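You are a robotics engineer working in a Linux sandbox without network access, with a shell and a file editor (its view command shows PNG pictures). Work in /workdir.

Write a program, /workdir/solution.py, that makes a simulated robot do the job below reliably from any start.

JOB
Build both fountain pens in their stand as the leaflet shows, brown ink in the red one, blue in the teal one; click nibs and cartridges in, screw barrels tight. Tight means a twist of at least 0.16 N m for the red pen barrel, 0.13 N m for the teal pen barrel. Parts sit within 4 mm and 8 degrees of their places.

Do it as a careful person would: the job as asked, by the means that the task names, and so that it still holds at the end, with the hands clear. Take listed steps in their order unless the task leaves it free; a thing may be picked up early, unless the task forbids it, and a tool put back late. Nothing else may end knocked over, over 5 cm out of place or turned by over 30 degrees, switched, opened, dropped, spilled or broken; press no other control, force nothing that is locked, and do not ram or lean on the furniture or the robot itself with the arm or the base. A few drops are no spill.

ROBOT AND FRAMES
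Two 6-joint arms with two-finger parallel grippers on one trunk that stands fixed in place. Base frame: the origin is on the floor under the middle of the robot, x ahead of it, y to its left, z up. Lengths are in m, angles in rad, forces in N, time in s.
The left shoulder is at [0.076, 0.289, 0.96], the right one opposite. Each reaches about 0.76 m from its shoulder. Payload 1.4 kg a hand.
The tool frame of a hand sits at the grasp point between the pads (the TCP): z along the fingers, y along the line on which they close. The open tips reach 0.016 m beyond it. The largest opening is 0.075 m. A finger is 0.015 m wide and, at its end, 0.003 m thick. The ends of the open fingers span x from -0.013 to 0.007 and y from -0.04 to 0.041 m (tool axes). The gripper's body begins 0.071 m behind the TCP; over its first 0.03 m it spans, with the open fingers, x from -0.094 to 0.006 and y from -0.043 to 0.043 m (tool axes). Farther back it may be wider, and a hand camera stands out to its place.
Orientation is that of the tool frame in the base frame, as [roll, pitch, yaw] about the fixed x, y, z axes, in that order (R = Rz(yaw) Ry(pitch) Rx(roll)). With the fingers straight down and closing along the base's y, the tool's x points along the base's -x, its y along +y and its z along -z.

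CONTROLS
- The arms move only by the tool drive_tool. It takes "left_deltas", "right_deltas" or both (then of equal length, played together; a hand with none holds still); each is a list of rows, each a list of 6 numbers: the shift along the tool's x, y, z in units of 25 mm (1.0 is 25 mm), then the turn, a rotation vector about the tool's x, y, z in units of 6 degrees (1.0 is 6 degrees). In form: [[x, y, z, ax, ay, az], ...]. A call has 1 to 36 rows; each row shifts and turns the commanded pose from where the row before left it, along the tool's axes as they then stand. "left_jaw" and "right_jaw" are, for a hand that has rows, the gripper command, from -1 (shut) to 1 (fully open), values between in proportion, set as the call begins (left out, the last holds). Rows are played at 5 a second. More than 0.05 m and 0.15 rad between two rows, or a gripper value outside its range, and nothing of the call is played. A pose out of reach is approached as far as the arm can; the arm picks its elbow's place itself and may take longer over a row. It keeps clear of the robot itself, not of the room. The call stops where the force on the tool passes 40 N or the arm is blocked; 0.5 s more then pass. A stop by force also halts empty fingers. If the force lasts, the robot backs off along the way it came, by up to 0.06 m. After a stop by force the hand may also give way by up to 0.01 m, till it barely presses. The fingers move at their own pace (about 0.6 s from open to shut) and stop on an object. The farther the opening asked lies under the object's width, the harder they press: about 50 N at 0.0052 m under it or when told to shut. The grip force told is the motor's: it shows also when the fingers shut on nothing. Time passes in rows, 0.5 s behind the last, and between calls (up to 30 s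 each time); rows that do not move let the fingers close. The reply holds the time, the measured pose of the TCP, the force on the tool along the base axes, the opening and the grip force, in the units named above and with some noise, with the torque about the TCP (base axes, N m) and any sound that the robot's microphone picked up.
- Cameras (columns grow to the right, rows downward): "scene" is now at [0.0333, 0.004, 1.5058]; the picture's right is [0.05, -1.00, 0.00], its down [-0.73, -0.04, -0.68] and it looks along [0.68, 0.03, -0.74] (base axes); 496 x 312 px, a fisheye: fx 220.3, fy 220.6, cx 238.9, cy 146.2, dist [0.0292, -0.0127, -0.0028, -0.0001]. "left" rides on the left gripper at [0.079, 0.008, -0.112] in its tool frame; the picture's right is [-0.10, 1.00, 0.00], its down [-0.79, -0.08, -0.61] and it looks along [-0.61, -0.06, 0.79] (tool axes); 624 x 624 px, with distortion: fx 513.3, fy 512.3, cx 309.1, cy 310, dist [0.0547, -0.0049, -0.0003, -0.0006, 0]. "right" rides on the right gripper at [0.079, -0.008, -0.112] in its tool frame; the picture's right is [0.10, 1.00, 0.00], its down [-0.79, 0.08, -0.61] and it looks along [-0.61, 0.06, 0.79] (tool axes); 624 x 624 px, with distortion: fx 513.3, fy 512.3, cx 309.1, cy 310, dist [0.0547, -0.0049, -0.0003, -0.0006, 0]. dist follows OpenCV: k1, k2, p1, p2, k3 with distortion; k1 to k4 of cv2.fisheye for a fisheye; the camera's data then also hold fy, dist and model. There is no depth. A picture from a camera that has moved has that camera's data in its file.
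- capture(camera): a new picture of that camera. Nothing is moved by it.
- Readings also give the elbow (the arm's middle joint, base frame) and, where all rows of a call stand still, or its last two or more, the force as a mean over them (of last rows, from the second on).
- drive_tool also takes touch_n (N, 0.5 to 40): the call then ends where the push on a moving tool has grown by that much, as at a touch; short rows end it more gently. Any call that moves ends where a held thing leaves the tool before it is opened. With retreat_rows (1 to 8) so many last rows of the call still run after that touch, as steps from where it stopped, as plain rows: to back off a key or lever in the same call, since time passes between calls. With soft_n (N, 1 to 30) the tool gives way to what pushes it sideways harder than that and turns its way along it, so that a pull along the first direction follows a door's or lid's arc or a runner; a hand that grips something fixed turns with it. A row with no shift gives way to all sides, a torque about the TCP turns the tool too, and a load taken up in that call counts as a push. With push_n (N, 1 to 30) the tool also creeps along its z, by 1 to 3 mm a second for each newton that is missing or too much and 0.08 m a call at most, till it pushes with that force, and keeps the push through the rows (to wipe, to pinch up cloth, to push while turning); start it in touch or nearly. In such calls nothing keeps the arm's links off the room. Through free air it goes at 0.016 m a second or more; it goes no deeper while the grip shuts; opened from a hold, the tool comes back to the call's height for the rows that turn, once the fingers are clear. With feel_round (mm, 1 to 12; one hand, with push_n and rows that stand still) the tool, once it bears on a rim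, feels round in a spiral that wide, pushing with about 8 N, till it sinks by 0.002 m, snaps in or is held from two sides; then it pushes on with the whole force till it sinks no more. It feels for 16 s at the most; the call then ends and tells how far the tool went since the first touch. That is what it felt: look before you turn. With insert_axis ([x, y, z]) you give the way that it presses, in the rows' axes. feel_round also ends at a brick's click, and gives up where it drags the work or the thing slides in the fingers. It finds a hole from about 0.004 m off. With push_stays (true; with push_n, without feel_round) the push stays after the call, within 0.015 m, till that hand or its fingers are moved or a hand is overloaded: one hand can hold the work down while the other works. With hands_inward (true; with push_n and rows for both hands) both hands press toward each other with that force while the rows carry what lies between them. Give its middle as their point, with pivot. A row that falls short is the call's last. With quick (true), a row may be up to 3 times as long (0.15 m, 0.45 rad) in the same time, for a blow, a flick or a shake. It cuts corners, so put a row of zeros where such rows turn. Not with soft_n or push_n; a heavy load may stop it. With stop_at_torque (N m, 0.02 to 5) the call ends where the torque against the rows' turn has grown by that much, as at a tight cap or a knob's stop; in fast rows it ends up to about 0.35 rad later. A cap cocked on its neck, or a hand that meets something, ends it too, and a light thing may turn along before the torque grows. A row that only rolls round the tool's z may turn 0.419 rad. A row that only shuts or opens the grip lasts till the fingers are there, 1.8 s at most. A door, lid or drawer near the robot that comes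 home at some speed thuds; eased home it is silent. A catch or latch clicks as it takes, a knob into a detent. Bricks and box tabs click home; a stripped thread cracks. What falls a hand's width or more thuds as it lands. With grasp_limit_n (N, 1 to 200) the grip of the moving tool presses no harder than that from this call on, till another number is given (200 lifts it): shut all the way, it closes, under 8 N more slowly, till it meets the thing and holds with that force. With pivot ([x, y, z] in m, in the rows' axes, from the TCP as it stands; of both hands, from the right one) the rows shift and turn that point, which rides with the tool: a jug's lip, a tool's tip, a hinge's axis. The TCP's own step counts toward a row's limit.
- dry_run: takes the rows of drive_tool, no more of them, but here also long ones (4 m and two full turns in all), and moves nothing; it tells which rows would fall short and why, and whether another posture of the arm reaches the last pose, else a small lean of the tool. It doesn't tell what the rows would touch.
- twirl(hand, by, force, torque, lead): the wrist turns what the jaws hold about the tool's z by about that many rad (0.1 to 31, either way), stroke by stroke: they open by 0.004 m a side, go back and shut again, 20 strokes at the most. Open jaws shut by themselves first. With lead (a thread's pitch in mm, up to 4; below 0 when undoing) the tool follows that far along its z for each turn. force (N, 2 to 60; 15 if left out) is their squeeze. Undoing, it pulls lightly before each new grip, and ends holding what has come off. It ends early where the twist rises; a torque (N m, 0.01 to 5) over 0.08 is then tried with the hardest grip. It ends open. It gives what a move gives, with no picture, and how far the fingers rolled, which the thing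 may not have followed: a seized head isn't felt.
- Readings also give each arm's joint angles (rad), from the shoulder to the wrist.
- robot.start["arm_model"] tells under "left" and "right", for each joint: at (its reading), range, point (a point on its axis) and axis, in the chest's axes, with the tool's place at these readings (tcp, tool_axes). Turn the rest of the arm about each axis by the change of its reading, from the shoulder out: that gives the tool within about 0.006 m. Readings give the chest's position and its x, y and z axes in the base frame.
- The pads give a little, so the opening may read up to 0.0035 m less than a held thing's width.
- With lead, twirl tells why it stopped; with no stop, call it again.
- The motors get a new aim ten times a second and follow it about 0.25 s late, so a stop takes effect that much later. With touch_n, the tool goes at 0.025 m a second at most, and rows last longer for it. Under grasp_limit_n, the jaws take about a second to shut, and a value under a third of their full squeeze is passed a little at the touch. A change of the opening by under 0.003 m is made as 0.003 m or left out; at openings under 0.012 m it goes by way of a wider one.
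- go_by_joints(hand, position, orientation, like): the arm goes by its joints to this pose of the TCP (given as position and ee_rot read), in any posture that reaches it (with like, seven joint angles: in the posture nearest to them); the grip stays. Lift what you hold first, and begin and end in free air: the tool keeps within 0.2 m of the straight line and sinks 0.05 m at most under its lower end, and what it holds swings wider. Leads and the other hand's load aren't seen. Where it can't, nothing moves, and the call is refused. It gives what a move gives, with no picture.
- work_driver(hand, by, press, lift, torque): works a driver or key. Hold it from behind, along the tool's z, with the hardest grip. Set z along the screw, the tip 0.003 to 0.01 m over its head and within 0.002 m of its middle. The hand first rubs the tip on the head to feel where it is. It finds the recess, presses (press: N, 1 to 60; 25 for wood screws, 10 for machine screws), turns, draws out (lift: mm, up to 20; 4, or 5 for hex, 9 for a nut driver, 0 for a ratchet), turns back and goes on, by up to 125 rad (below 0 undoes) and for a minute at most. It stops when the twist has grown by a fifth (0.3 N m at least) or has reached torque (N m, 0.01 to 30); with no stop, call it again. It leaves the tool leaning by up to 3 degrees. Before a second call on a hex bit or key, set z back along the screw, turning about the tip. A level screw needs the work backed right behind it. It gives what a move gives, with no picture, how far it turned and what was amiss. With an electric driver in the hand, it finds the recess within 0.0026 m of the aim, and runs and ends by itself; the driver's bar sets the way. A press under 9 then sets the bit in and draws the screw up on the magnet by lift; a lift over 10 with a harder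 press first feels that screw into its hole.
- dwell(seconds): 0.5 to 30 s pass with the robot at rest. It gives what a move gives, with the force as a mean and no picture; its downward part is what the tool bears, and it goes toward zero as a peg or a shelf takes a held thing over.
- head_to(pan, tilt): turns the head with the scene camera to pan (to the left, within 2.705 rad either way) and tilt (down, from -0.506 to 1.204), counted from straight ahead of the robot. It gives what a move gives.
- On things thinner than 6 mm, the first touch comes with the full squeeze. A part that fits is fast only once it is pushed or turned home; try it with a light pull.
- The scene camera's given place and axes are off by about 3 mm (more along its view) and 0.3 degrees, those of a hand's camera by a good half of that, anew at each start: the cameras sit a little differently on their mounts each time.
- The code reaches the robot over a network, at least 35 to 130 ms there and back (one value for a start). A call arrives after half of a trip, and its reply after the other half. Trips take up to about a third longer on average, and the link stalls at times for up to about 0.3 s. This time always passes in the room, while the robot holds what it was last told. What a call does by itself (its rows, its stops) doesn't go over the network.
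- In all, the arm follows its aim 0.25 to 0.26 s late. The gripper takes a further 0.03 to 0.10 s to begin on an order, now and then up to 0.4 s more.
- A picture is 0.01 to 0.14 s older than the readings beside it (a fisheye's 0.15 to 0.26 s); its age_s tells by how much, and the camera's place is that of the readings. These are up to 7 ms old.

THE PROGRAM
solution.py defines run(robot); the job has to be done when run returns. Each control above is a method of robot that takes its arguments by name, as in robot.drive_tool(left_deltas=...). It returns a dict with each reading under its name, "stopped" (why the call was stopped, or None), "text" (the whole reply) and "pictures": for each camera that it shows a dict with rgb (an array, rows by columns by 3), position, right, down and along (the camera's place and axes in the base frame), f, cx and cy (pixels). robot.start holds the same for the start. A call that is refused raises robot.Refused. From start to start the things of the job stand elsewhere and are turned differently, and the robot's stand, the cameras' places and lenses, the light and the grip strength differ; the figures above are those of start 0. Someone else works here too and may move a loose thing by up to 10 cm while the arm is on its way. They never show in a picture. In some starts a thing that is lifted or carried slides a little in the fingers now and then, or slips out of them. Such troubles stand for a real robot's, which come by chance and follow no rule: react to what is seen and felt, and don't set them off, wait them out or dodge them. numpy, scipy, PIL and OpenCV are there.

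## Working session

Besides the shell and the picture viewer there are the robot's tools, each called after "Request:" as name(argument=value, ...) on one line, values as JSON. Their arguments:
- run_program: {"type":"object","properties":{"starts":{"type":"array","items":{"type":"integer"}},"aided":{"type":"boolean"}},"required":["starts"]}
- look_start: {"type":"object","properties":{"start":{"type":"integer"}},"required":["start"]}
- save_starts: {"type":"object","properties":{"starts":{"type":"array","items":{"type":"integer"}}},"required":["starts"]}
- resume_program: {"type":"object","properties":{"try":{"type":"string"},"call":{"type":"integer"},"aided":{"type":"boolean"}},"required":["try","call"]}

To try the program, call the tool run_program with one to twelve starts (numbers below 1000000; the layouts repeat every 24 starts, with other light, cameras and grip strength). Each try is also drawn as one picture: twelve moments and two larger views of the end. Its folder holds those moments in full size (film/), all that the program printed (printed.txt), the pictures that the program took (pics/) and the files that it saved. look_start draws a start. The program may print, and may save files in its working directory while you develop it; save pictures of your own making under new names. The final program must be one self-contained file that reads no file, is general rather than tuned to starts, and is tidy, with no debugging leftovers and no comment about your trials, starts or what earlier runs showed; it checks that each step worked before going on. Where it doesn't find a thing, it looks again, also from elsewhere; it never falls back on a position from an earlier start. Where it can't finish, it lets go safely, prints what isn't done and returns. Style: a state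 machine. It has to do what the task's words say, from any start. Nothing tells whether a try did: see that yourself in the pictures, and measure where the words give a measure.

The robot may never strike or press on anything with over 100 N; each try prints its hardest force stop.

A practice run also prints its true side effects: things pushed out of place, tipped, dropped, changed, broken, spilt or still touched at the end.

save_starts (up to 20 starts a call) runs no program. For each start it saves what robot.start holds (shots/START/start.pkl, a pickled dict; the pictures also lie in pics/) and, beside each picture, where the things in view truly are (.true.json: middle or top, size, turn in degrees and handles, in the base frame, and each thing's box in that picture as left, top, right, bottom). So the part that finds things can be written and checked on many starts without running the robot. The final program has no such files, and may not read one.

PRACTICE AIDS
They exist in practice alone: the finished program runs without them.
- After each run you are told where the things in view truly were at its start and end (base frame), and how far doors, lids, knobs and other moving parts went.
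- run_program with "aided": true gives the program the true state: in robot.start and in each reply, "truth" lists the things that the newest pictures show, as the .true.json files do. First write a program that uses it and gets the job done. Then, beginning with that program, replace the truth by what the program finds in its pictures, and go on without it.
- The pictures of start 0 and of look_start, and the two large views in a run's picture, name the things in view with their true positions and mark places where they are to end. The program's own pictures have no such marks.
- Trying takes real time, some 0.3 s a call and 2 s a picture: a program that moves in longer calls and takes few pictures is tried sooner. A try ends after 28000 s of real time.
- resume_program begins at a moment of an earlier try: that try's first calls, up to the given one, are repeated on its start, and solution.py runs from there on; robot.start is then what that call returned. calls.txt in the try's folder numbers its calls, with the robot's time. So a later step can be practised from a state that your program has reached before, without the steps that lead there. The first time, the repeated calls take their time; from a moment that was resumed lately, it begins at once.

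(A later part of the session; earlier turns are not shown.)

```bash
cd /workdir/dev; cat xj.py y1.py bj.sh log.py sim.py t.py
```

```text
import pickle,time,traceback
np.set_printoptions(precision=2,suppress=True,linewidth=170)
DONE=[]; LOOSE=[]; STOP=None
class Dev(Job):
    def __init__(s,robot):
        s.robot=robot; s.n=0; s.dump=[]; s.truth={}; s.shim=True; s.t0=time.process_time()
        Job.__init__(s,robot)
        for name in('survey','choose','find','pick','insert','check','press','screw','lay','recover','finish'):
            def wrap_(f,name=name):
                def g():
                    if name!='choose': print('== %s %s  call %d t %.0f cpu %.0f'%(name,s.part.name if s.part else '',s.calls(),s.rig.reply['t'],time.process_time()-s.t0))
                    if STOP and STOP(s,name): raise KeyboardInterrupt
                    r=f()
                    if name=='survey' and s.shim: s.apply_shim()
                    return r
                return g
            setattr(s,name,wrap_(getattr(s,name)))
    def calls(s): return len([1 for l in s.robot.L if l[0] not in('note','start')])
    def apply_shim(s):
        s.shim=False
        for p in s.bench.parts:
            if p.name in DONE: s.bench.put_in_base(p,0,.1*MM); p.done=p.clicked=p.tight=True
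            if p.name in LOOSE: s.bench.put_in_base(p,p.kind.loose,3*MM)
        for t in s.world.things: print('   ',t.name,s.world.pose(t).p*1000,'%.0f'%(bearing(s.world.pose(t).R[:,2 if t.parent is None and isinstance(t,Part) else 0])/DEG))
    def tr(s):
        for l in s.robot.L[-6:]:
            for t in l[2].get('truth',[]): s.truth[t['name']]=t
    def tell(s,*names):
        s.tr(); return ' '.join('%s'%(t and (t['centre'],t['yaw'],t['tilt']),) for n in names for t in[s.truth.get(n)])
    def look(s,h):
        w=s.world; T0=w.tool(h); seen=Job.look(s,h); T1=w.tool(h); s.n+=1; v=s.view
        print('  look',s.n,h[0],'d',((T1.p-T0.p)/MM).round(1),' '.join('%s:%d'%(''.join(x[:3] for x in k.name.split()[:2]),100*k.share) for k in seen))
        im=np.clip(v.image[:,:,::-1],0,255).astype(np.uint8).copy(); e=w.edges(v,w.things)
        if len(e):
            sh,f=v.find_edges(e,2.0)
            for u,d,k in zip(e.uv,sh,f): cv2.circle(im,tuple(np.round(u*8).astype(int)),6,(0,255,0) if k and abs(d)<1.3 else (255,0,255),-1,cv2.LINE_AA,3)
        im=im[::-1,::-1].copy(); cv2.putText(im,'%d %s'%(s.n,h),(5,25),0,0.8,(0,255,255),2); cv2.imwrite('o%03d.jpg'%s.n,im)
        s.dump.append((s.n,h,s.calls(),w.eye(v).R,w.eye(v).p,[(k.name,w.pose(k).R,w.pose(k).p,getattr(k,'share',0) if seen.get(k) else 0) for k in w.things],{a:(w.tool(a).R,w.tool(a).p,s.rig.gap(a)) for a in HANDS}))
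        return seen
def main(robot):
    job=JOB(robot)
    try: job.run()
    except KeyboardInterrupt: print('stopped')
    except Exception: print(traceback.format_exc())
    finally: pickle.dump(job.dump,open('dump.pkl','wb'))
JOB=Dev
DONE=['red cap','teal cap','red nib section','brown cartridge']; LOOSE=['red barrel']
class J(Dev):
    def choose(s):
        s.part=[p for p in s.bench.parts if p.name=='red barrel'][0]
        return s.check
    def recover(s): raise KeyboardInterrupt
    def strokes(s,barrel,turn,angle):
        world,rig,hand=s.world,s.rig,turn.hand; o=OTHER[hand]
        spins=np.linspace(turn.spin,turn.spin-angle,int(angle/(6*DEG))+1)
        def say(tag):
            pen=world.pose(barrel); r=rig.reply
            print(tag,'c',s.calls(),'tw %.3f %.3f'%(rig.twist_on(hand,pen),rig.twist_on(o,pen)),'F',rig.force(hand).round(),rig.force(o).round(),r[hand+'_finger_gap'],r[hand+'_grasp_force'],s.tell('red pen barrel','red desk pen cap'),rig.sounds)
        G=[12]*14+[16,20,25,30,40,200,200]; k=0; high=0
        total=0
        while k<len(G):
            pen=world.pose(barrel)
            path=rig.readings_for(hand,[turn.spun(spin).tool(pen) for spin in spins])
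            m=len(path)//2
            if total==0:
                rig.follow(hand,path[1:m+1],rest=2); say('dry half')
                rig.follow(hand,path[m+1:],rest=2); say('dry end'); s.look(hand); base=rig.twist_on(hand,pen)
                path=rig.readings_for(hand,[turn.spun(spin).tool(world.pose(barrel)) for spin in spins])
                rig.follow(hand,path[-2::-1]); say('back')
            rig.jaw(hand,0,G[k]); say('shut %d'%G[k])
            rig.follow(hand,path[1:m+1],free=False,rest=2); say('  half')
            rig.follow(hand,path[m+1:],free=False,rest=2); say('  end ')
            s.robot.capture(camera='scene'); print('      ',s.tell('red pen barrel','red desk pen cap'))
            tw=rig.twist_on(hand,pen); total+=angle
            if k<13: k=k if total<5*np.pi else 14
            else: k+=1
            if 'crack' in rig.sounds: break
            rig.follow(hand,path[-2::-1],gap=TURN_GAP,wait=3)
        s.look(o)
    def screw(s):
        Dev.screw(s); Dev.check(s); return s.finish
_sp=screwing_plans
def screwing_plans(w,cap):
    P=_sp(w,cap)
    print([(p[0].hand,round(p[0].tilt/DEG),round(p[0].spin/DEG),round(p[1].tilt/DEG),round(p[1].spin/DEG),round(p[2]/DEG)) for p in P[:10]])
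    return P
JOB=J
#!/bin/bash
cd /workdir/dev; ./mk.sh; cat lib.py xj.py "$@" log.py > ../solution.py; python3 -m py_compile ../solution.py; rm -rf ../__pycache__
class Log:
    def __init__(s,robot):
        s._r=robot; s.start=robot.start; s.Refused=robot.Refused; s.L=[('start',{},s._strip(robot.start))]
    def _strip(s,r):
        d=dict(r); d['pictures']={c:{k:v for k,v in p.items() if k!='rgb'} for c,p in r.get('pictures',{}).items()}; return d
    def __getattr__(s,n):
        f=getattr(s._r,n)
        def g(**k):
            r=f(**k); s.L.append((n,k,s._strip(r))); return r
        return g
    def note(s,*a): s.L.append(('note',a,{}))
    def save(s): pickle.dump(s.L,open('log.pkl','wb'))
def run(robot):
    robot=Log(robot)
    try: main(robot)
    finally: robot.save()
import pickle,json,glob
from lib import *
np.set_printoptions(precision=3,suppress=True,linewidth=170)
def truth(n):
    T={}
    for f in sorted(glob.glob(f'/workdir/shots/{n}/pics/*.true.json')):
        for t in json.load(open(f))['things']: T[t['name']+(('L' if t['centre'][1]>0.05 else 'R') if 'holder' in t['name'] else '')]=t
    if n<12:
        import d16
        for k,t in d16.get(n)[2].items(): T.setdefault(k,t)
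    return T
MOUNTS={h:Pose(np.array([[-.1*SIDE[h],1,0],[-.79,-.08*SIDE[h],-.61],[-.61,-.06*SIDE[h],.79]]).T,[.079,.008*SIDE[h],-.112]) for h in HANDS}
def world(n,home=()):
    T=truth(n); w=World(MOUNTS); P={}
    for h in HANDS: w.joints_read(h,parked(h))
    def pose(n,extra=0): t=T[n]; return Pose(rot_z((t['yaw']+extra)*DEG),t['centre'][:2]+[TABLE])
    P['stand']=Thing('stand',STAND); w.put(P['stand'],None,pose('pen stand',180),0,0)
    if 'pen leaflet' in T: w.scenery.append((LEAFLET,pose('pen leaflet',90)))
    for c,ink,k in((RED,BLUE,'L'),(TEAL,BROWN,'R')):
        P['nib',c]=Thing('nib',nib_shape(c),c)
        if 'pen part holder'+k not in T: print('no holder',n,k); T['pen part holder'+k]={'centre':[.45,.25 if k=='L' else -.2,0],'yaw':0}
        ho=Thing('holder'+k,HOLDER); w.put(ho,None,pose('pen part holder'+k),0,0); w.put(Thing('peg',PEG),ho,BARREL.slot,0,0); P[ho.name]=ho
        for kk,col,sh,x,z in(('ink',ink,cartridge_shape(ink),-25,34),('cap',c,cap_shape(c),25,24),('barrel',c,barrel_shape(c),75,46)):
            P[kk,col]=Thing(kk,sh,col); w.put(P[kk,col],ho,Pose(p=[x*MM,0,z*MM]),0,0)
    for k,c in home:
        pen={BROWN:RED,BLUE:TEAL}.get(c,c)
        par,p={'cap':(P['stand'],[SOCKET_X[pen],0,8*MM]),'nib':(P['cap',pen],[0,0,21*MM]),'ink':(P['nib',pen],[0,0,.051]),'barrel':(P['nib',pen],[0,0,52*MM])}[k]
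        w.put(P[k,c],par,Pose(p=p),0,0)
    return w,P,T
ALL=[(k,c) for k in('cap','nib') for c in(RED,TEAL)]+[('ink',BROWN),('ink',BLUE),('barrel',RED),('barrel',TEAL)]
from sim import *
import time
for n in range(24):
    w,P,T=world(n,ALL)
    for c in(RED,TEAL):
        t=time.time(); pl=screwing_plans(w,P['cap',c]); p=w.pose(P['cap',c]).p; pen=Pose(p=p)
        def d(p):
            h,t,a=p; tl=[t.spun(s).tool(pen) for s in np.linspace(t.spin,t.spin-a,5)]
            hc=Room(w,h.hand,w.family(P['cap',c]),True).clearance([h.tool(pen)],TURN_GAP,[])[0]; tc=Room(w,t.hand,w.family(P['cap',c]),True).clearance(tl,TURN_GAP,[]).min()
            A=whole_arm_balls(h.hand,inverse(h.hand,h.tool(pen))); ab=min((norm(B[0][:,None]-A[0])-B[1][:,None]-A[1])[:9].min() for B in[whole_arm_balls(t.hand,inverse(t.hand,x)) for x in tl]); ba=min((norm(B[0][:,None]-A[0])-B[1][:,None]-A[1])[:,:9].min() for B in[whole_arm_balls(t.hand,inverse(t.hand,x)) for x in tl])
            return '%s %3d %3d %2d | %3d %3d %3d by %3d  room %2d %2d jm %2d %2d arms %3d'%(h.hand[0],round(h.tilt/DEG),round(h.spin/DEG),round(h.height/MM),round(t.tilt/DEG),round(t.spin/DEG),round(t.height/MM),round(a/DEG),hc/MM,tc/MM,joint_margin(inverse(h.hand,h.tool(pen)))/DEG,min(joint_margin(inverse(t.hand,x)) for x in tl)/DEG,min(ab,ba)/MM)
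        print(n,c,p[:2],len(pl),*[d(p) for p in pl[:1]])
```

```bash
cd /workdir/dev; cat src/g_find.py src/b2_parts.py src/c_vision.py
```

```text
# ---------------------------------------------------------------------------------------------
# Finding things
# ---------------------------------------------------------------------------------------------


class Pattern:
    """How a big thing shows: flat outlines with these colours inside, and marks of (points, colour)."""

    def __init__(self, outlines, colours, marks=(), yaws=range(0, 360, 10)):
        self.anchor = outlines[0].mean(0)
        self.colours, self.marks, self.yaws = colours, marks, np.array(yaws) * DEG
        points, outward = [], []
        for outline in outlines:
            normal = np.cross(outline[1] - outline[0], outline[2] - outline[1])
            for a, b in zip(outline, np.roll(outline, -1, 0)):
                count = int(norm(b - a) / 0.035) + 1
                points.append(a + np.outer((np.arange(count) + 0.5) / count, b - a))
                outward.append(np.tile(unit(np.cross(b - a, normal)), (count, 1)))
        self.points, self.outward = np.vstack(points), np.vstack(outward)

    def scores(self, view, eye, places, reach):
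        """Rates rows of (x, y of the anchor, yaw); the outlines are probed this far to both sides."""
        def shown(points, colour_map):
            turned = (points - self.anchor) @ [1, 1j, 0] * np.exp(1j * places[:, 2:]) + places[:, :2] @ [[1], [1j]]
            heights = np.broadcast_to(TABLE + points[:, 2], turned.shape)
            return bilinear(colour_map, view.pixels(eye.inv() @ np.dstack([turned.real, turned.imag, heights])))

        inner = view.likely[self.colours].sum(0)
        score = shown(self.points - reach * self.outward, inner).mean(1)
        score -= shown(self.points + reach * self.outward, 1 + inner - view.likely[PALE]).mean(1) / 2
        for points, colour in self.marks:
            score += 0.5 * shown(points, view.colour_map(colour, 1)).mean(1)
        return score

    def spot(self, view, eye, solids):
        """The likeliest pose that none of the solids hides, and its score."""
        grid = np.mgrid[0.15:1.0:0.009, -0.6:0.6:0.009, :1].reshape(3, -1).T + (TABLE + self.anchor[2]) * UP
        uv = view.pixels(eye.inv() @ grid)
        grid = grid[view.inside(uv) & (bilinear(view.likely[self.colours].sum(0), uv) > 0.4)]
        grid = grid[np.isinf(cast_all(solids, eye.p, unit(grid - eye.p))[0])]
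        if not len(grid):
            return 0.0, None
        tries = np.vstack([grid * [1, 1, 0] + yaw * UP for yaw in self.yaws])
        scores = np.concatenate([self.scores(view, eye, some, 0.014) for some in np.array_split(tries, len(self.yaws))])
        place = tries[scores.argmax()]
        steps = np.mgrid[-3:4, -3:4, -3:4].reshape(3, -1).T * [MM, MM, 0.7 * DEG]
        for size, reach in ((4, 0.010), (2, 0.006), (1, 0.004)):
            tries = place + size * steps
            place = tries[self.scores(view, eye, tries, reach).argmax()]
        R = rot_z(place[2])
        return scores.max(), Pose(R, np.r_[place[:2], TABLE] - R @ (self.anchor * [1, 1, 0]))


def block_outline(block, height):
    x, y = block.size[:2] / 2
    return np.array([(x, y, height), (-x, y, height), (-x, -y, height), (x, -y, height)])


def on_leaflet(*corners):
    """From mm to the right of the page's middle and up from its foot."""
    return np.array([(-96.5 + 0.5 * up, -right, 0.866 * up) for right, up in corners]) * MM


STAND_PATTERN = Pattern([block_outline(STAND, 0.024)], [GREY, BLACK],
                        [(circle([x, 0, STAND.height], 0.012, 0.01)[0], colour) for colour, x in SOCKET_X.items()])
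HOLDER_PATTERN = Pattern([block_outline(HOLDER, 0.023)], [WOOD, BROWN, GOLD], yaws=range(0, 180, 10))
LEAFLET_PATTERN = Pattern([on_leaflet((52, 39), (52, 102), (190, 102), (190, 39)),
                           on_leaflet((-89, 33), (-70, 70), (30, 57), (13, 20)),
                           on_leaflet((-201, 186), (-187, 214), (-109, 205), (-124, 175))],
                          [GREY, BLACK], yaws=range(-80, 81, 4))


def lying_pose(point, height, direction):
    """A part that lies level with this height of its axis at the point; its own x points down."""
    axis = np.array([np.cos(direction), np.sin(direction), 0])
    return Pose(np.array([-UP, np.cross(axis, -UP), axis]).T, point - height * axis)


def likeness(view, eye, shape, poses, lowest=4 * MM):
    """For each pose, how much more the part's colours show on it, from this height up, than beside it."""
    z = np.linspace(lowest, shape.length - 2 * MM, 14)
    radius, colours = shape.radius_at(z), shape.colour_at(z)
    axes = np.array([pose.axis for pose in poses])[:, None]
    on = np.array([pose.p for pose in poses])[:, None] + z[:, None] * axes
    across = unit(np.cross(on - eye.p, axes))
    pixel = norm(on - eye.p)[..., None] / view.focal[0]
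    beside = across * (radius[:, None] + np.maximum(3 * MM, 1.6 * pixel))

    def shown(points):
        uv = view.pixels(eye.inv() @ points)
        dark = (colours == BLACK) | (colours == HIDDEN)
        return view.shows(np.where(dark, BLACK, colours), uv) + dark * view.shows(np.full(len(z), GREY), uv)

    return (shown(on) - (shown(on + beside) + shown(on - beside)) / 2).mean(1)


def spot_lying(world, view, part):
    """The likeliest pose of a part that lies on the table or on a block, and its likeness."""
    eye, shape = world.eye(view), part.shape
    mask = (view.likely[part.colour] > 0.4).astype(np.uint8)
    count, _, stats, middles = cv2.connectedComponentsWithStats(mask)
    solids = [(solid, pose) for solid, pose in world.solids(view.camera) if solid is not shape]
    z = np.linspace(0, shape.length, 63)
    height = z[shape.colour_at(z) == part.colour].mean()
    best = (0.0, None)
    for i in 1 + np.argsort(-stats[1:, cv2.CC_STAT_AREA])[:25]:
        ray = eye.R @ view.rays(middles[i])[0]
        depth, colour, index = (a[0] for a in cast_all(solids, eye.p, ray[None]))
        if ray[2] > -0.1 or colour == part.colour or colour == HIDDEN:
            continue
        levels = [TABLE] + ([TABLE + solids[index][0].height] if index >= 0 and colour in (WOOD, GREY) else [])
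        for level in levels:
            distance = (level + shape.radius - eye.p[2]) / ray[2]
            area = stats[i, cv2.CC_STAT_AREA] * (distance / view.focal[0]) ** 2
            if distance > depth + 0.02 or norm(eye.p + distance * ray - part.cap.place(world).p) > 0.5:
                continue
            if not 0.08 < area / shape.area_of(part.colour) < 5:
                continue
            poses = [lying_pose(eye.p + distance * ray, height + shift, direction)
                     for direction in np.arange(0, 360, 5) * DEG for shift in np.array([-6, -3, 0, 3, 6]) * MM]
            scores = likeness(view, eye, shape, poses)
            if scores.max() > best[0]:
                best = (scores.max(), poses[scores.argmax()])
    return best
def cap_shape(colour):
    return Lathe([(0, 0, colour), (7, 0, colour), (8, 1, colour), (8, 53, colour), (8, 60, GOLD),
                  (7.2, 60, GOLD), (5.9, 58.5, GOLD), (5.9, 15, BLACK), (0, 15, BLACK)])


def nib_shape(colour):
    return Lathe([(0, 0, HIDDEN), (3, 6, HIDDEN), (3.6, 21, HIDDEN), (4.8, 21, BLACK), (5.6, 39, BLACK),
                  (7.8, 39, colour), (7.8, 51.5, colour), (5.3, 51.5, colour), (5.3, 62, GOLD), (4, 62, GOLD),
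                  (4, 50, BROWN), (0, 50, BROWN)])


def cartridge_shape(colour):
    return Lathe([(0, 0, colour), (2.5, 0, colour), (3.5, 2, colour), (3.5, 37, colour), (2.5, 38, colour),
                  (0, 38, colour)])


def barrel_shape(colour):
    return Lathe([(0, 40, BLACK), (6, 40, BLACK), (6, 0, BLACK), (8, 0, colour), (8, 40, colour),
                  (6.7, 68, colour), (6.3, 70.5, GOLD), (4.5, 74, GOLD), (0, 74, GOLD)])


SOCKET_X = {RED: 45 * MM, TEAL: -45 * MM}
STAND = Block((160, 75, 32), GREY, [(45, 16, RED), (45, 8.4, BLACK), (-45, 16, TEAL), (-45, 8.4, BLACK)])
HOLDER = Block((190, 60, 46), WOOD, [])
PEG = Lathe([(0, 0, HIDDEN), (5, 0, HIDDEN), (5, 20, HIDDEN), (0, 20, HIDDEN)])
LEAFLET = Convex([(x * MM, y * MM, z * MM) for y in (-210, 210)
                  for x, z in ((-97, 0), (-97, 4), (54, 265), (97, 0))])


def mirrored(corners, sign):
    return np.array(corners, float) * [MM, sign * MM, MM]


# A finger's pieces lie on the +y side of its pad; the other finger is their mirror image.
FINGER_PIECES = (
    [(7, 0, 16), (7, 2.8, 16), (-5, 0, 16), (-5, 2.8, 16),
     (7.5, 0, -13), (7.5, 8, -13), (-29, 0, -13), (-29, 8, -13)],
    [(7.5, 0, -13), (7.5, 8, -13), (-29, 0, -13), (-29, 8, -13),
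     (8, 3, -42), (8, 20, -42), (-61, 3, -42), (-61, 20, -42)],
    [(8, 3, -42), (8, 20, -42), (-61, 3, -42), (-61, 20, -42), (-94, 4, -53), (-94, 24, -53),
     (8, 4, -68), (8, 28, -68), (-94, 4, -68), (-94, 24, -68)],
)
FINGER_OUTLINE = np.array([(-21.4, 0, -5), (-4.8, 0, 15.2), (6.5, 2.1, 17), (6.5, 7.9, -12.6), (6.5, 16, -32)]) * MM
FINGERS = {sign: [Convex(mirrored(piece, sign)) for piece in FINGER_PIECES] for sign in (1, -1)}
PALM = [Convex(box_corners((-94, 9), (-44, 44), (-88, -62)) * MM),
        Convex(box_corners((-92, -15), (-30, 30), (-200, -88)) * MM)]
CAMERA_BODY = [Convex(box_corners((70, 104), (-22, 22), (-140, -106)) * MM),
               Convex(box_corners((-15, 75), (-14, 14), (-128, -114)) * MM)]


def hand_solids(tool, gap, with_camera=True):
    solids = [(piece, tool @ Pose(p=(0, sign * gap / 2, 0))) for sign in (1, -1) for piece in FINGERS[sign]]
    return solids + [(piece, tool) for piece in PALM + (CAMERA_BODY if with_camera else [])]


def cast_all(solids, eye, rays):
    """Distance, colour and index of the first solid that each ray meets."""
    depth = np.full(len(rays), np.inf)
    colour = np.full(len(rays), UNKNOWN)
    index = np.full(len(rays), -1)
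    for i, (shape, pose) in enumerate(solids):
        centre = pose @ shape.centre - eye
        near = np.flatnonzero(centre @ centre - (rays @ centre) ** 2 < shape.bound ** 2)
        if len(near):
            t, c = shape.cast(pose.inv() @ eye, rays[near] @ pose.R)
            first = t < depth[near]
            near = near[first]
            depth[near], colour[near], index[near] = t[first], c[first], i
    return depth, colour, index


# ---------------------------------------------------------------------------------------------
# Pictures
# ---------------------------------------------------------------------------------------------

# For each colour its weight, mean and spread over log(R/G), log(B/G) and the log of the brightness against
# that of the picture's bright parts. In the head's coarse pictures small things blend with what is behind them.
HAND_COLOURS = {
    RED: (1.0, (1.00, -0.05, -0.45), (0.25, 0.13, 0.40)),
    TEAL: (1.0, (-0.80, -0.02, -0.55), (0.30, 0.10, 0.40)),
    BLUE: (1.0, (-0.25, 0.80, -0.40), (0.18, 0.28, 0.40)),
    BROWN: (0.5, (0.54, -0.52, -0.65), (0.09, 0.15, 0.30)),
    GOLD: (0.6, (0.24, -0.95, -0.40), (0.09, 0.25, 0.45)),
    WOOD: (1.0, (0.25, -0.41, -0.33), (0.07, 0.10, 0.35)),
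    GREY: (1.0, (-0.01, 0.02, -0.70), (0.06, 0.08, 0.22)),
    BLACK: (1.3, (0.01, 0.00, -1.55), (0.09, 0.11, 0.42)),
    PALE: (2.0, (0.02, -0.08, -0.08), (0.05, 0.08, 0.19)),
}
HEAD_COLOURS = {
    RED: (1.0, (0.68, -0.18, -0.55), (0.18, 0.15, 0.25)),
    TEAL: (1.0, (-0.40, -0.10, -0.62), (0.16, 0.09, 0.25)),
    BLUE: (0.3, (0.16, 0.15, -0.72), (0.09, 0.13, 0.20)),
    BROWN: (0.1, (0.38, -0.56, -0.60), (0.06, 0.09, 0.14)),
    GOLD: (0.1, (0.11, -0.42, -0.42), (0.07, 0.12, 0.20)),
    WOOD: (1.0, (0.25, -0.42, -0.36), (0.06, 0.08, 0.25)),
    GREY: (1.0, (-0.01, -0.01, -0.78), (0.05, 0.07, 0.20)),
    BLACK: (1.0, (0.03, -0.10, -1.35), (0.12, 0.13, 0.35)),
    PALE: (2.0, (0.03, -0.10, -0.10), (0.05, 0.08, 0.19)),
}


def bilinear(image, uv):
    """The image at pixel positions of any shape; the border is repeated."""
    flat = uv.reshape(-1, 2).astype(np.float32)
    padded = np.zeros((-(-len(flat) // 1024) * 1024 + 1024, 2), np.float32)
    padded[:len(flat)] = flat
    out = cv2.remap(image, padded.reshape(-1, 1024, 2), None, cv2.INTER_LINEAR, borderMode=cv2.BORDER_REPLICATE)
    return out.reshape(len(padded), -1)[:len(flat)].reshape(uv.shape[:-1] + image.shape[2:])


class View:
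    """A picture, its lens, and for each pixel how likely it shows each colour."""

    def __init__(self, camera, picture):
        self.camera = camera
        self.fisheye = picture.get("model") == "fisheye"
        self.image = cv2.GaussianBlur(picture["rgb"].astype(np.float32), (0, 0), 0.4 if self.fisheye else 0.7)
        self.size = np.array(self.image.shape[1::-1])
        axes = np.array([picture["right"], picture["down"], picture["along"]], float).T
        self.given = Pose(Rotation.from_matrix(axes).as_matrix(), picture["position"])
        self.focal = np.array([picture["f"], picture.get("fy", picture["f"])], float)
        self.middle = np.array([picture["cx"], picture["cy"]], float)
        self.dist = np.array(picture["dist"], float)
        self.features = self.colour_features()
        self.likely = self.classify()
        self.blurred = {}

    def colour_features(self):
        log = np.log(self.image + 10)
        bright = log.max(2)
        rg, bg = log[..., 0] - log[..., 1], log[..., 2] - log[..., 1]
        plain = (np.abs(rg) < 0.2) & (np.abs(bg + 0.05) < 0.27)
        level = np.percentile(bright[plain], 88) if plain.any() else bright.max()
        pale = plain & (bright > level - 0.3)
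        cast = (np.median(rg[pale]) - 0.02, np.median(bg[pale]) + 0.06) if pale.any() else (0, 0)
        return np.dstack([rg - cast[0], bg - cast[1], bright - level]).astype(np.float32)

    def classify(self):
        likely = np.zeros((PALE + 1,) + self.image.shape[:2], np.float32)
        planes = cv2.split(self.features)
        for colour, (weight, mean, spread) in (HEAD_COLOURS if self.fisheye else HAND_COLOURS).items():
            square = sum(((plane - np.float32(m)) / np.float32(s)) ** 2 for plane, m, s in zip(planes, mean, spread))
            likely[colour] = np.float32(weight / np.prod(spread)) / (1 + square / 8) ** 5
        return likely / likely.sum(0)

    def colour_map(self, colour, blur=0):
        if blur and (colour, blur) not in self.blurred:
            self.blurred[colour, blur] = cv2.GaussianBlur(self.likely[colour], (0, 0), blur)
        return self.blurred[colour, blur] if blur else self.likely[colour]

    def shows(self, colours, uv, blur=0):
        """How likely each pixel shows its colour; the colours go with the last index but one of uv."""
        out = np.zeros(uv.shape[:-1], np.float32)
        for colour in np.unique(colours[colours >= 0]):
            these = colours == colour
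            out[..., these] = bilinear(self.colour_map(colour, blur), uv[..., these, :])
        return out

    def pixels(self, points):
        """Pixel positions of points in the camera's frame."""
        z = np.maximum(points[..., 2], 1e-3)
        x, y, k = points[..., 0] / z, points[..., 1] / z, self.dist
        r2 = x * x + y * y
        if self.fisheye:
            r = np.sqrt(r2) + 1e-12
            t = np.arctan(r)
            gain = t * (1 + t ** 2 * (k[0] + t ** 2 * (k[1] + t ** 2 * (k[2] + t ** 2 * k[3])))) / r
            u, v = x * gain, y * gain
        else:
            r2 = np.minimum(r2, 2)
            gain = 1 + r2 * (k[0] + r2 * (k[1] + r2 * k[4]))
            u = x * gain + 2 * k[2] * x * y + k[3] * (r2 + 2 * x * x)
            v = y * gain + 2 * k[3] * x * y + k[2] * (r2 + 2 * y * y)
        return np.stack([u, v], -1) * self.focal + self.middle

    def rays(self, uv):
        """Directions, in the camera's frame, of pixel positions."""
        K = np.array([[self.focal[0], 0, self.middle[0]], [0, self.focal[1], self.middle[1]], [0, 0, 1]])
        undistort = cv2.fisheye.undistortPoints if self.fisheye else cv2.undistortPoints
        xy = undistort(np.asarray(uv, float).reshape(-1, 1, 2), K, self.dist).reshape(-1, 2)
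        return unit(np.c_[xy, np.ones(len(xy))])

    def inside(self, uv, border=3):
        return ((uv > border) & (uv < self.size - 1 - border)).all(-1)

    def edge_score(self, edges, uv, reach, blur=0):
        """From -1 to 1: how well the colours on both sides of each edge are the expected ones."""
        before, behind = uv - reach * edges.normal, uv + reach * edges.normal
        inner = self.shows(edges.inner, before, blur) - self.shows(edges.inner, behind, blur)
        outer = self.shows(edges.outer, behind, blur) - self.shows(edges.outer, before, blur)
        return np.where(edges.outer >= 0, (inner + outer) / 2, inner)

    def find_edges(self, edges, width):
        """How far along its normal each edge lies in the picture, and whether it was found."""
        offsets = np.arange(-width - 0.5, width + 0.6, 0.5)
        uv = edges.uv + offsets[:, None, None] * edges.normal
        step = norm(bilinear(self.image, uv + 0.75 * edges.normal) - bilinear(self.image, uv - 0.75 * edges.normal))
        fits = self.edge_score(edges, uv, edges.reach)
        peak = (step[1:-1] >= step[:-2]) & (step[1:-1] >= step[2:])
        worth = peak * np.sqrt(step[1:-1]) * (fits[1:-1] + 0.1) * (1 - 0.4 * (offsets[1:-1, None] / width) ** 2)
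        i, k = worth.argmax(0) + 1, np.arange(len(edges.uv))
        a, b, c = step[i - 1, k], step[i, k], step[i + 1, k]
        shift = offsets[i] + 0.25 * np.clip((a - c) / np.minimum(a - 2 * b + c, -1e-6), -2, 2)
        return shift, (worth.max(0) > 0) & (fits[i, k] > 0.12) & (b > 6)
```

```bash
cd /workdir; ls; ls runs | tail -30; cat runs/019*/printed.txt | cut -c1-220 | awk 'NR<30 || NR>95' | head -120
```

```text
dev
pics
runs
shots
solution.py
start0
002_start1
004_start0
005_start0
006_start21
007_start21
008_start21
009_start21
010_start21
011_start21
012_start21
013_start21
014_start21
015_start21
016_start0
016_start1
016_start10
016_start11
016_start2
016_start3
016_start4
016_start5
016_start6
016_start7
016_start8
016_start9
017_start21
018_start0
019_start21
== survey   call 2 t 699 cpu 0
    stand [438.83  16.12 740.  ] 82
    holder [442.78 230.63 740.  ] -2
    holder [ 412.27 -201.4   740.  ] -2
    red cap [445.14  60.68 748.  ] 82
    brown cartridge [445.14  60.68 820.  ] 82
    red barrel [445.14  60.68 823.  ] 82
    teal cap [432.53 -28.44 748.  ] 82
    blue cartridge [ 387.28 -200.65  774.  ] -2
    teal barrel [ 487.24 -203.63  786.  ] -2
    teal nib section [301.54  77.82 748.  ] 10
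    red nib section [445.14  60.68 769.  ] 82
== check red barrel  call 8 t 711 cpu 1
  look 1 l d [-4.5  5.2  4.5] redbar:79 sta:100 hol:79 teabar:96 teacap:83 rednib:86
check red barrel [ 0.1  -0.58  1.45]
== screw red barrel  call 11 t 720 cpu 1
[('left', -45, 70, 65, 100, 60), ('left', -45, 80, 65, 110, 60), ('left', -45, 70, 65, 90, 50), ('left', -45, 80, 65, 100, 50), ('left', -45, 90, 65, 110, 50), ('left', -45, 90, 65, 110, 50), ('left', -45, 70, 65, 80, 40
plan left -45.0 70.0 0.0627175144212722 65.0 100.0 59.99999999999999
  look 2 l d [-1.3  0.6 -2.1] redbar:94 sta:83 teanib:55 rednib:77
  look 3 l d [-0.3  3.4 -0.5] redbar:81 sta:86 teanib:65 redcap:84 rednib:77
  look 4 l d [-0.8  2.2 -0.5] redbar:67 sta:82 teanib:54 teacap:91
  look 5 r d [-2.5  2.9  2.8] redbar:84 hol:79
  look 6 r d [-0.3  2.8 -0.7] redbar:80 hol:75
  look 7 r d [-0.4  1.2  0. ] redbar:79 hol:74 rednib:40
dry half c 34 tw 0.168 -0.064 F [ 6.  2. -3.] [-1.  1.  5.] 0.0264 0.1 ([0.452, 0.058, 0.859], 79.0, 1) ([0.451, 0.059, 0.778], 163.0, 1) 
dry end c 35 tw 0.123 -0.045 F [ 5.  3. -3.] [-0.  1.  5.] 0.0264 0.0 ([0.452, 0.058, 0.859], 79.0, 1) ([0.451, 0.059, 0.778], 163.0, 1) 
  look 8 r d [-4.   0.2 -0.8] redbar:68 rednib:8 redcap:75
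back c 37 tw -0.167 -0.060 F [-10.  -1.   1.] [0. 1. 4.] 0.0264 0.1 ([0.452, 0.058, 0.859], 79.0, 1) ([0.451, 0.059, 0.778], 163.0, 1) 
shut 12 c 38 tw -0.156 -0.043 F [-5. -1.  2.] [0. 2. 5.] 0.015 13.1 ([0.452, 0.058, 0.859], 79.0, 1) ([0.451, 0.059, 0.778], 163.0, 1) 
       ([0.449, 0.053, 0.857], 125.0, 4) ([0.45, 0.058, 0.778], 163.0, 4)
shut 25 c 140 tw -0.182 -0.007 F [-9. -1.  1.] [1. 2. 4.] 0.0152 24.7 ([0.45, 0.052, 0.857], 125.0, 4) ([0.45, 0.058, 0.778], 163.0, 4) 
  half c 141 tw 0.310 -0.177 F [ 7.  2. -2.] [0. 2. 4.] 0.015 23.6 ([0.45, 0.052, 0.857], 123.0, 4) ([0.45, 0.058, 0.778], 163.0, 4) 
  end  c 142 tw 0.309 -0.198 F [ 7.  4. -1.] [-0.  0.  5.] 0.0152 23.9 ([0.449, 0.052, 0.857], 122.0, 4) ([0.45, 0.058, 0.778], 163.0, 4) 
       ([0.449, 0.052, 0.857], 122.0, 4) ([0.45, 0.058, 0.778], 163.0, 4)
shut 30 c 146 tw -0.039 -0.086 F [-6. -1.  1.] [-0.  2.  3.] 0.015 29.1 ([0.45, 0.052, 0.857], 123.0, 4) ([0.451, 0.058, 0.778], 163.0, 4) 
  half c 147 tw 0.344 -0.261 F [ 7.  3. -3.] [-1.  2.  4.] 0.0148 27.8 ([0.449, 0.052, 0.857], 116.0, 4) ([0.45, 0.058, 0.778], 162.0, 4) 
  end  c 148 tw 0.355 -0.211 F [ 8.  5. -1.] [-1.  2.  3.] 0.0148 28.3 ([0.448, 0.052, 0.857], 115.0, 4) ([0.45, 0.058, 0.778], 162.0, 4) 
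       ([0.448, 0.052, 0.857], 115.0, 4) ([0.45, 0.058, 0.778], 162.0, 4)
shut 40 c 152 tw -0.201 -0.021 F [-10.  -2.   0.] [-0.  0.  3.] 0.0146 35.6 ([0.45, 0.052, 0.857], 116.0, 4) ([0.451, 0.058, 0.778], 162.0, 4) 
  half c 153 tw 0.395 -0.212 F [ 7.  3. -1.] [-0.  2.  4.] 0.0146 34.9 ([0.449, 0.053, 0.857], 112.0, 4) ([0.45, 0.058, 0.778], 162.0, 4) 
  end  c 154 tw 0.374 -0.190 F [7. 4. 1.] [-0.  1.  4.] 0.0146 35.3 ([0.449, 0.053, 0.857], 111.0, 4) ([0.45, 0.058, 0.778], 162.0, 4) 
       ([0.449, 0.053, 0.857], 111.0, 4) ([0.45, 0.058, 0.778], 162.0, 4)
shut 200 c 158 tw -0.096 -0.092 F [-8. -2.  1.] [-0.  1.  4.] 0.0146 50.0 ([0.449, 0.053, 0.857], 112.0, 4) ([0.45, 0.058, 0.778], 162.0, 4) 
  half c 159 tw 0.491 -0.363 F [ 8.  2. -2.] [1. 3. 4.] 0.0148 49.7 ([0.448, 0.053, 0.857], 93.0, 4) ([0.45, 0.058, 0.778], 154.0, 4) 
  end  c 160 tw 0.536 -0.373 F [7. 2. 0.] [-0.  1.  4.] 0.0148 50.3 ([0.447, 0.053, 0.857], 93.0, 4) ([0.45, 0.058, 0.778], 154.0, 4) 
       ([0.447, 0.053, 0.857], 93.0, 4) ([0.45, 0.058, 0.778], 154.0, 4)
shut 200 c 164 tw -0.140 -0.042 F [-8. -1.  2.] [-0.  1.  4.] 0.0148 50.0 ([0.449, 0.052, 0.857], 94.0, 4) ([0.45, 0.058, 0.778], 155.0, 4) 
  half c 165 tw 0.488 -0.386 F [ 7.  2. -3.] [0. 2. 3.] 0.0148 50.2 ([0.448, 0.053, 0.857], 93.0, 4) ([0.45, 0.058, 0.778], 154.0, 4) 
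  end  c 166 tw 0.568 -0.401 F [7. 3. 0.] [1. 2. 3.] 0.0146 50.0 ([0.447, 0.053, 0.857], 92.0, 4) ([0.45, 0.058, 0.778], 154.0, 4) 
       ([0.447, 0.053, 0.857], 92.0, 4) ([0.45, 0.058, 0.778], 154.0, 4)
  look 9 l d [ 2.3  5.4 -1.6] redbar:85 teanib:56 sta:12
  look 10 l d [-3.5 -4.5 -0.7] redbar:92 sta:98 teanib:48 rednib:90
  look 11 r d [-2.2  0.8  0.2] redbar:75 hol:90 rednib:80
check red barrel [-0.13 -0.07  1.09]
== finish red barrel  call 178 t 1256 cpu 12
Not done: red barrel, teal nib section, blue cartridge, teal barrel
```

```bash
cd /workdir; cat runs/019*/printed.txt | cut -c1-200 | awk 'NR>=30 && NR<=95' | grep -v '^shut' | cut -c1-150 | sed 's/\[0\.45[0-9]*, 0\.05[0-9], 0\.778\]/cap/' | awk '!/^   +\(/' | head -60; ls runs/019_start21 | head -30; cat dev/src/a_geom.py | sed -n 95,190p
```

```text
  half c 39 tw 0.233 -0.108 F [ 6.  2. -1.] [-0.  2.  4.] 0.015 13.0 ([0.452, 0.058, 0.859], 54.0, 1) (cap, 163.0, 1) 
  end  c 40 tw 0.206 -0.069 F [5. 1. 0.] [0. 2. 4.] 0.0148 12.8 ([0.453, 0.058, 0.859], 29.0, 1) (cap, 163.0, 1) 
  half c 45 tw 0.177 -0.102 F [ 6.  2. -2.] [1. 1. 4.] 0.0152 12.2 ([0.452, 0.058, 0.859], 21.0, 1) (cap, 163.0, 1) 
  end  c 46 tw 0.206 -0.045 F [6. 4. 1.] [-0.  2.  4.] 0.0152 12.5 ([0.452, 0.058, 0.859], -3.0, 1) (cap, 163.0, 1) 
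  half c 51 tw 0.179 -0.143 F [ 6.  3. -2.] [0. 3. 5.] 0.0152 13.1 ([0.452, 0.058, 0.859], -36.0, 1) (cap, 163.0, 1) 
  end  c 52 tw 0.167 -0.057 F [6. 3. 0.] [-2.  1.  4.] 0.0152 12.8 ([0.452, 0.058, 0.859], -63.0, 1) (cap, 163.0, 1) 
  half c 57 tw 0.217 -0.068 F [ 7.  2. -2.] [-0.  1.  4.] 0.0152 13.1 ([0.452, 0.058, 0.859], -96.0, 1) (cap, 163.0, 1) 
  end  c 58 tw 0.157 -0.078 F [7. 3. 0.] [-0.  2.  4.] 0.0152 12.5 ([0.452, 0.058, 0.859], -123.0, 1) (cap, 163.0, 1) 
  half c 63 tw 0.191 -0.103 F [ 6.  2. -1.] [0. 2. 4.] 0.0152 12.7 ([0.452, 0.058, 0.858], -155.0, 1) (cap, 163.0, 1) 
  end  c 64 tw 0.154 -0.079 F [ 7.  4. -0.] [0. 1. 6.] 0.0152 13.3 ([0.452, 0.058, 0.858], -179.0, 1) (cap, 163.0, 1) 
  half c 69 tw 0.159 -0.090 F [ 7.  3. -2.] [2. 2. 4.] 0.0152 12.3 ([0.451, 0.058, 0.858], 148.0, 1) (cap, 163.0, 1) 
  end  c 70 tw 0.146 -0.042 F [ 8.  4. -1.] [1. 2. 4.] 0.0152 13.2 ([0.451, 0.057, 0.858], 123.0, 1) (cap, 163.0, 1) 
  half c 75 tw 0.220 -0.134 F [ 7.  4. -3.] [0. 2. 4.] 0.0152 12.0 ([0.451, 0.057, 0.858], 111.0, 1) (cap, 163.0, 1) 
  end  c 76 tw 0.150 -0.062 F [8. 4. 0.] [1. 1. 4.] 0.0152 13.1 ([0.451, 0.057, 0.858], 102.0, 1) (cap, 163.0, 1) 
  half c 81 tw 0.201 -0.141 F [ 7.  3. -2.] [0. 1. 4.] 0.0152 10.7 ([0.451, 0.056, 0.858], 82.0, 2) (cap, 163.0, 2) 
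  end  c 82 tw 0.180 -0.055 F [ 8.  5. -0.] [-1.  2.  3.] 0.0152 13.1 ([0.451, 0.055, 0.858], 62.0, 2) (cap, 163.0, 2) 
  half c 87 tw 0.186 -0.055 F [ 6.  2. -2.] [0. 2. 5.] 0.0152 11.8 ([0.451, 0.055, 0.858], 51.0, 2) (cap, 163.0, 2) 
  end  c 88 tw 0.196 -0.048 F [8. 4. 1.] [-2.  2.  4.] 0.0152 13.1 ([0.45, 0.055, 0.858], 30.0, 3) (cap, 163.0, 3) 
  half c 93 tw 0.168 -0.072 F [ 8.  4. -5.] [0. 2. 4.] 0.0152 12.7 ([0.45, 0.054, 0.858], 5.0, 3) (cap, 163.0, 3) 
  end  c 94 tw 0.194 -0.084 F [7. 4. 0.] [-1.  1.  3.] 0.0152 12.7 ([0.45, 0.054, 0.858], -6.0, 3) (cap, 163.0, 3) 
  half c 99 tw 0.208 -0.125 F [ 7.  4. -2.] [0. 2. 3.] 0.0152 12.9 ([0.45, 0.053, 0.858], -35.0, 3) (cap, 163.0, 3) 
  end  c 100 tw 0.185 -0.065 F [7. 3. 0.] [-1.  1.  3.] 0.0152 15.1 ([0.45, 0.053, 0.858], -58.0, 4) (cap, 163.0, 3) 
  half c 105 tw 0.212 -0.038 F [ 7.  3. -3.] [-1.  1.  3.] 0.0152 13.1 ([0.45, 0.053, 0.858], -85.0, 3) (cap, 163.0, 3) 
  end  c 106 tw 0.217 -0.049 F [8. 4. 0.] [0. 0. 4.] 0.0152 12.9 ([0.449, 0.053, 0.858], -95.0, 4) (cap, 163.0, 4) 
  half c 111 tw 0.212 -0.105 F [ 7.  2. -2.] [0. 2. 4.] 0.0152 13.4 ([0.45, 0.053, 0.858], -125.0, 4) (cap, 163.0, 4) 
  end  c 112 tw 0.214 -0.105 F [7. 4. 0.] [-1.  1.  3.] 0.0152 14.5 ([0.449, 0.053, 0.858], -146.0, 4) (cap, 163.0, 4) 
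  half c 117 tw 0.177 -0.137 F [ 7.  2. -1.] [0. 2. 3.] 0.0154 12.5 ([0.45, 0.053, 0.858], -148.0, 4) (cap, 163.0, 4) 
  end  c 118 tw 0.220 -0.057 F [9. 5. 1.] [-1.  1.  4.] 0.0152 12.1 ([0.449, 0.052, 0.858], -157.0, 4) (cap, 163.0, 4) 
  half c 123 tw 0.179 -0.083 F [ 6.  3. -1.] [-0.  2.  4.] 0.0152 12.9 ([0.449, 0.053, 0.857], 175.0, 4) (cap, 163.0, 4) 
  end  c 124 tw 0.238 -0.105 F [ 7.  2. -0.] [-1.  1.  4.] 0.0152 13.8 ([0.449, 0.053, 0.857], 155.0, 4) (cap, 163.0, 4) 
  half c 129 tw 0.202 -0.101 F [ 8.  2. -3.] [-0.  1.  4.] 0.0152 14.4 ([0.45, 0.052, 0.857], 144.0, 4) (cap, 163.0, 4) 
  end  c 130 tw 0.201 -0.111 F [8. 3. 1.] [0. 1. 4.] 0.0154 15.5 ([0.449, 0.053, 0.857], 127.0, 4) (cap, 163.0, 4) 
  half c 135 tw 0.240 -0.157 F [ 6.  2. -2.] [1. 2. 3.] 0.0152 16.9 ([0.45, 0.053, 0.857], 125.0, 4) (cap, 163.0, 4) 
  end  c 136 tw 0.206 -0.119 F [ 8.  4. -1.] [-1.  1.  4.] 0.0152 16.8 ([0.449, 0.053, 0.857], 125.0, 4) (cap, 163.0, 4) 
calls.txt
dump.pkl
film
film.png
log.pkl
o001.jpg
o002.jpg
o003.jpg
o004.jpg
o005.jpg
o006.jpg
o007.jpg
o008.jpg
o009.jpg
o010.jpg
o011.jpg
pics
printed.txt
solution.py
        self.R = np.eye(3) if R is None else np.array(R, float)
        self.p = np.array(p, float)

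    def __matmul__(self, other):
        if isinstance(other, Pose):
            return Pose(self.R @ other.R, self.R @ other.p + self.p)
        return np.asarray(other, float) @ self.R.T + self.p

    @property
    def axis(self):
        return self.R[:, 2]

    def along(self, z):
        return self.p + z * self.axis

    def inv(self):
        return Pose(self.R.T, -self.R.T @ self.p)

    def shifted(self, v):
        return Pose(self.R, self.p + v)

    def turned(self, R, about):
        return Pose(R @ self.R, about + R @ (self.p - about))

    def toward(self, other, share):
        turn = rot_vec(share * vec_of(self.R.T @ other.R))
        return Pose(self.R @ turn, self.p + share * (other.p - self.p))


def tool_axes(heading, tilt, lean=0.0):
    """Fingers down with the camera behind them, then tilted to point along the heading."""
    return rot_z(heading) @ rot_x(lean) @ rot_y(np.pi - tilt)


def arm_base(hand):
    return np.array([0.06, 0.3 * SIDE[hand], 0.96])


def arm_chain(hand, q):
    """The tool's pose, and a point and the axis of each joint."""
    s = SIDE[hand]
    R = rot_z(-s * q[0])
    shoulder = arm_base(hand) + 0.02 * R[:, 0]
    pitch = R[:, 1]
    R = R @ rot_y(q[1])
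    elbow = shoulder + UPPER_ARM * R[:, 2]
    R = R @ rot_y(q[2] - np.pi / 2)
    knuckle = elbow + R @ FOREARM
    R = R @ rot_y(q[3])
    wrist = knuckle + WRIST_LINK * R[:, 0]
    sway = s * R[:, 2]
    R = R @ rot_z(s * (q[4] - np.pi / 2)) @ rot_x(-s * q[5]) @ rot_y(np.pi / 2)
    points = np.array([arm_base(hand), shoulder, elbow, knuckle, wrist, wrist])
    axes = np.array([-s * UP, pitch, pitch, pitch, sway, -s * R[:, 2]])
    return Pose(R, wrist + R @ WRIST_TO_TCP), points, axes


def forward(hand, q):
    return arm_chain(hand, q)[0]


def jacobian(hand, q, point):
    """Speed of a point that rides on the tool, and the tool's spin, for each joint."""
    _, points, axes = arm_chain(hand, q)
    return np.vstack([np.cross(axes, point - points).T, axes.T])


def inverse(hand, pose):
    """Joint angles for a tool pose, or None if it is too far away."""
    s = SIDE[hand]
    wrist = pose.p - pose.R @ WRIST_TO_TCP - arm_base(hand)
    yaw = bearing(wrist)
    M = rot_z(-yaw) @ pose.R @ rot_y(-np.pi / 2)
    sway = np.arcsin(np.clip(M[1, 0], -1, 1))
    pitch = np.arctan2(-M[2, 0], M[0, 0])
    N = rot_z(-sway) @ rot_y(-pitch) @ M
    roll = np.arctan2(N[2, 1], N[1, 1])
    r = np.hypot(wrist[0], wrist[1]) - 0.02 - WRIST_LINK * np.cos(pitch)
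    z = wrist[2] + WRIST_LINK * np.sin(pitch)
    a, b, d = UPPER_ARM, norm(FOREARM), np.hypot(r, z)
    if not 0.1 < d < a + b - 1e-4:
        return None
    q1 = np.pi / 2 - np.arctan2(z, r) - np.arccos((a * a + d * d - b * b) / (2 * a * d))
    q2 = np.pi - np.arccos((a * a + b * b - d * d) / (2 * a * b)) + np.arctan2(FOREARM[2], FOREARM[0])
    return np.array([-s * yaw, q1, q2, pitch - q1 - q2 + np.pi / 2, np.pi / 2 + s * sway, -s * roll])


def joint_margin(q):
    """How far the joints are from their nearest end; a straight elbow counts as one."""
    if q is None:
        return -1.0
    return min((q - JOINT_LOW).min(), (JOINT_HIGH - q).min(), 0.5 * (q[2] - JOINT_LOW[2]))
```

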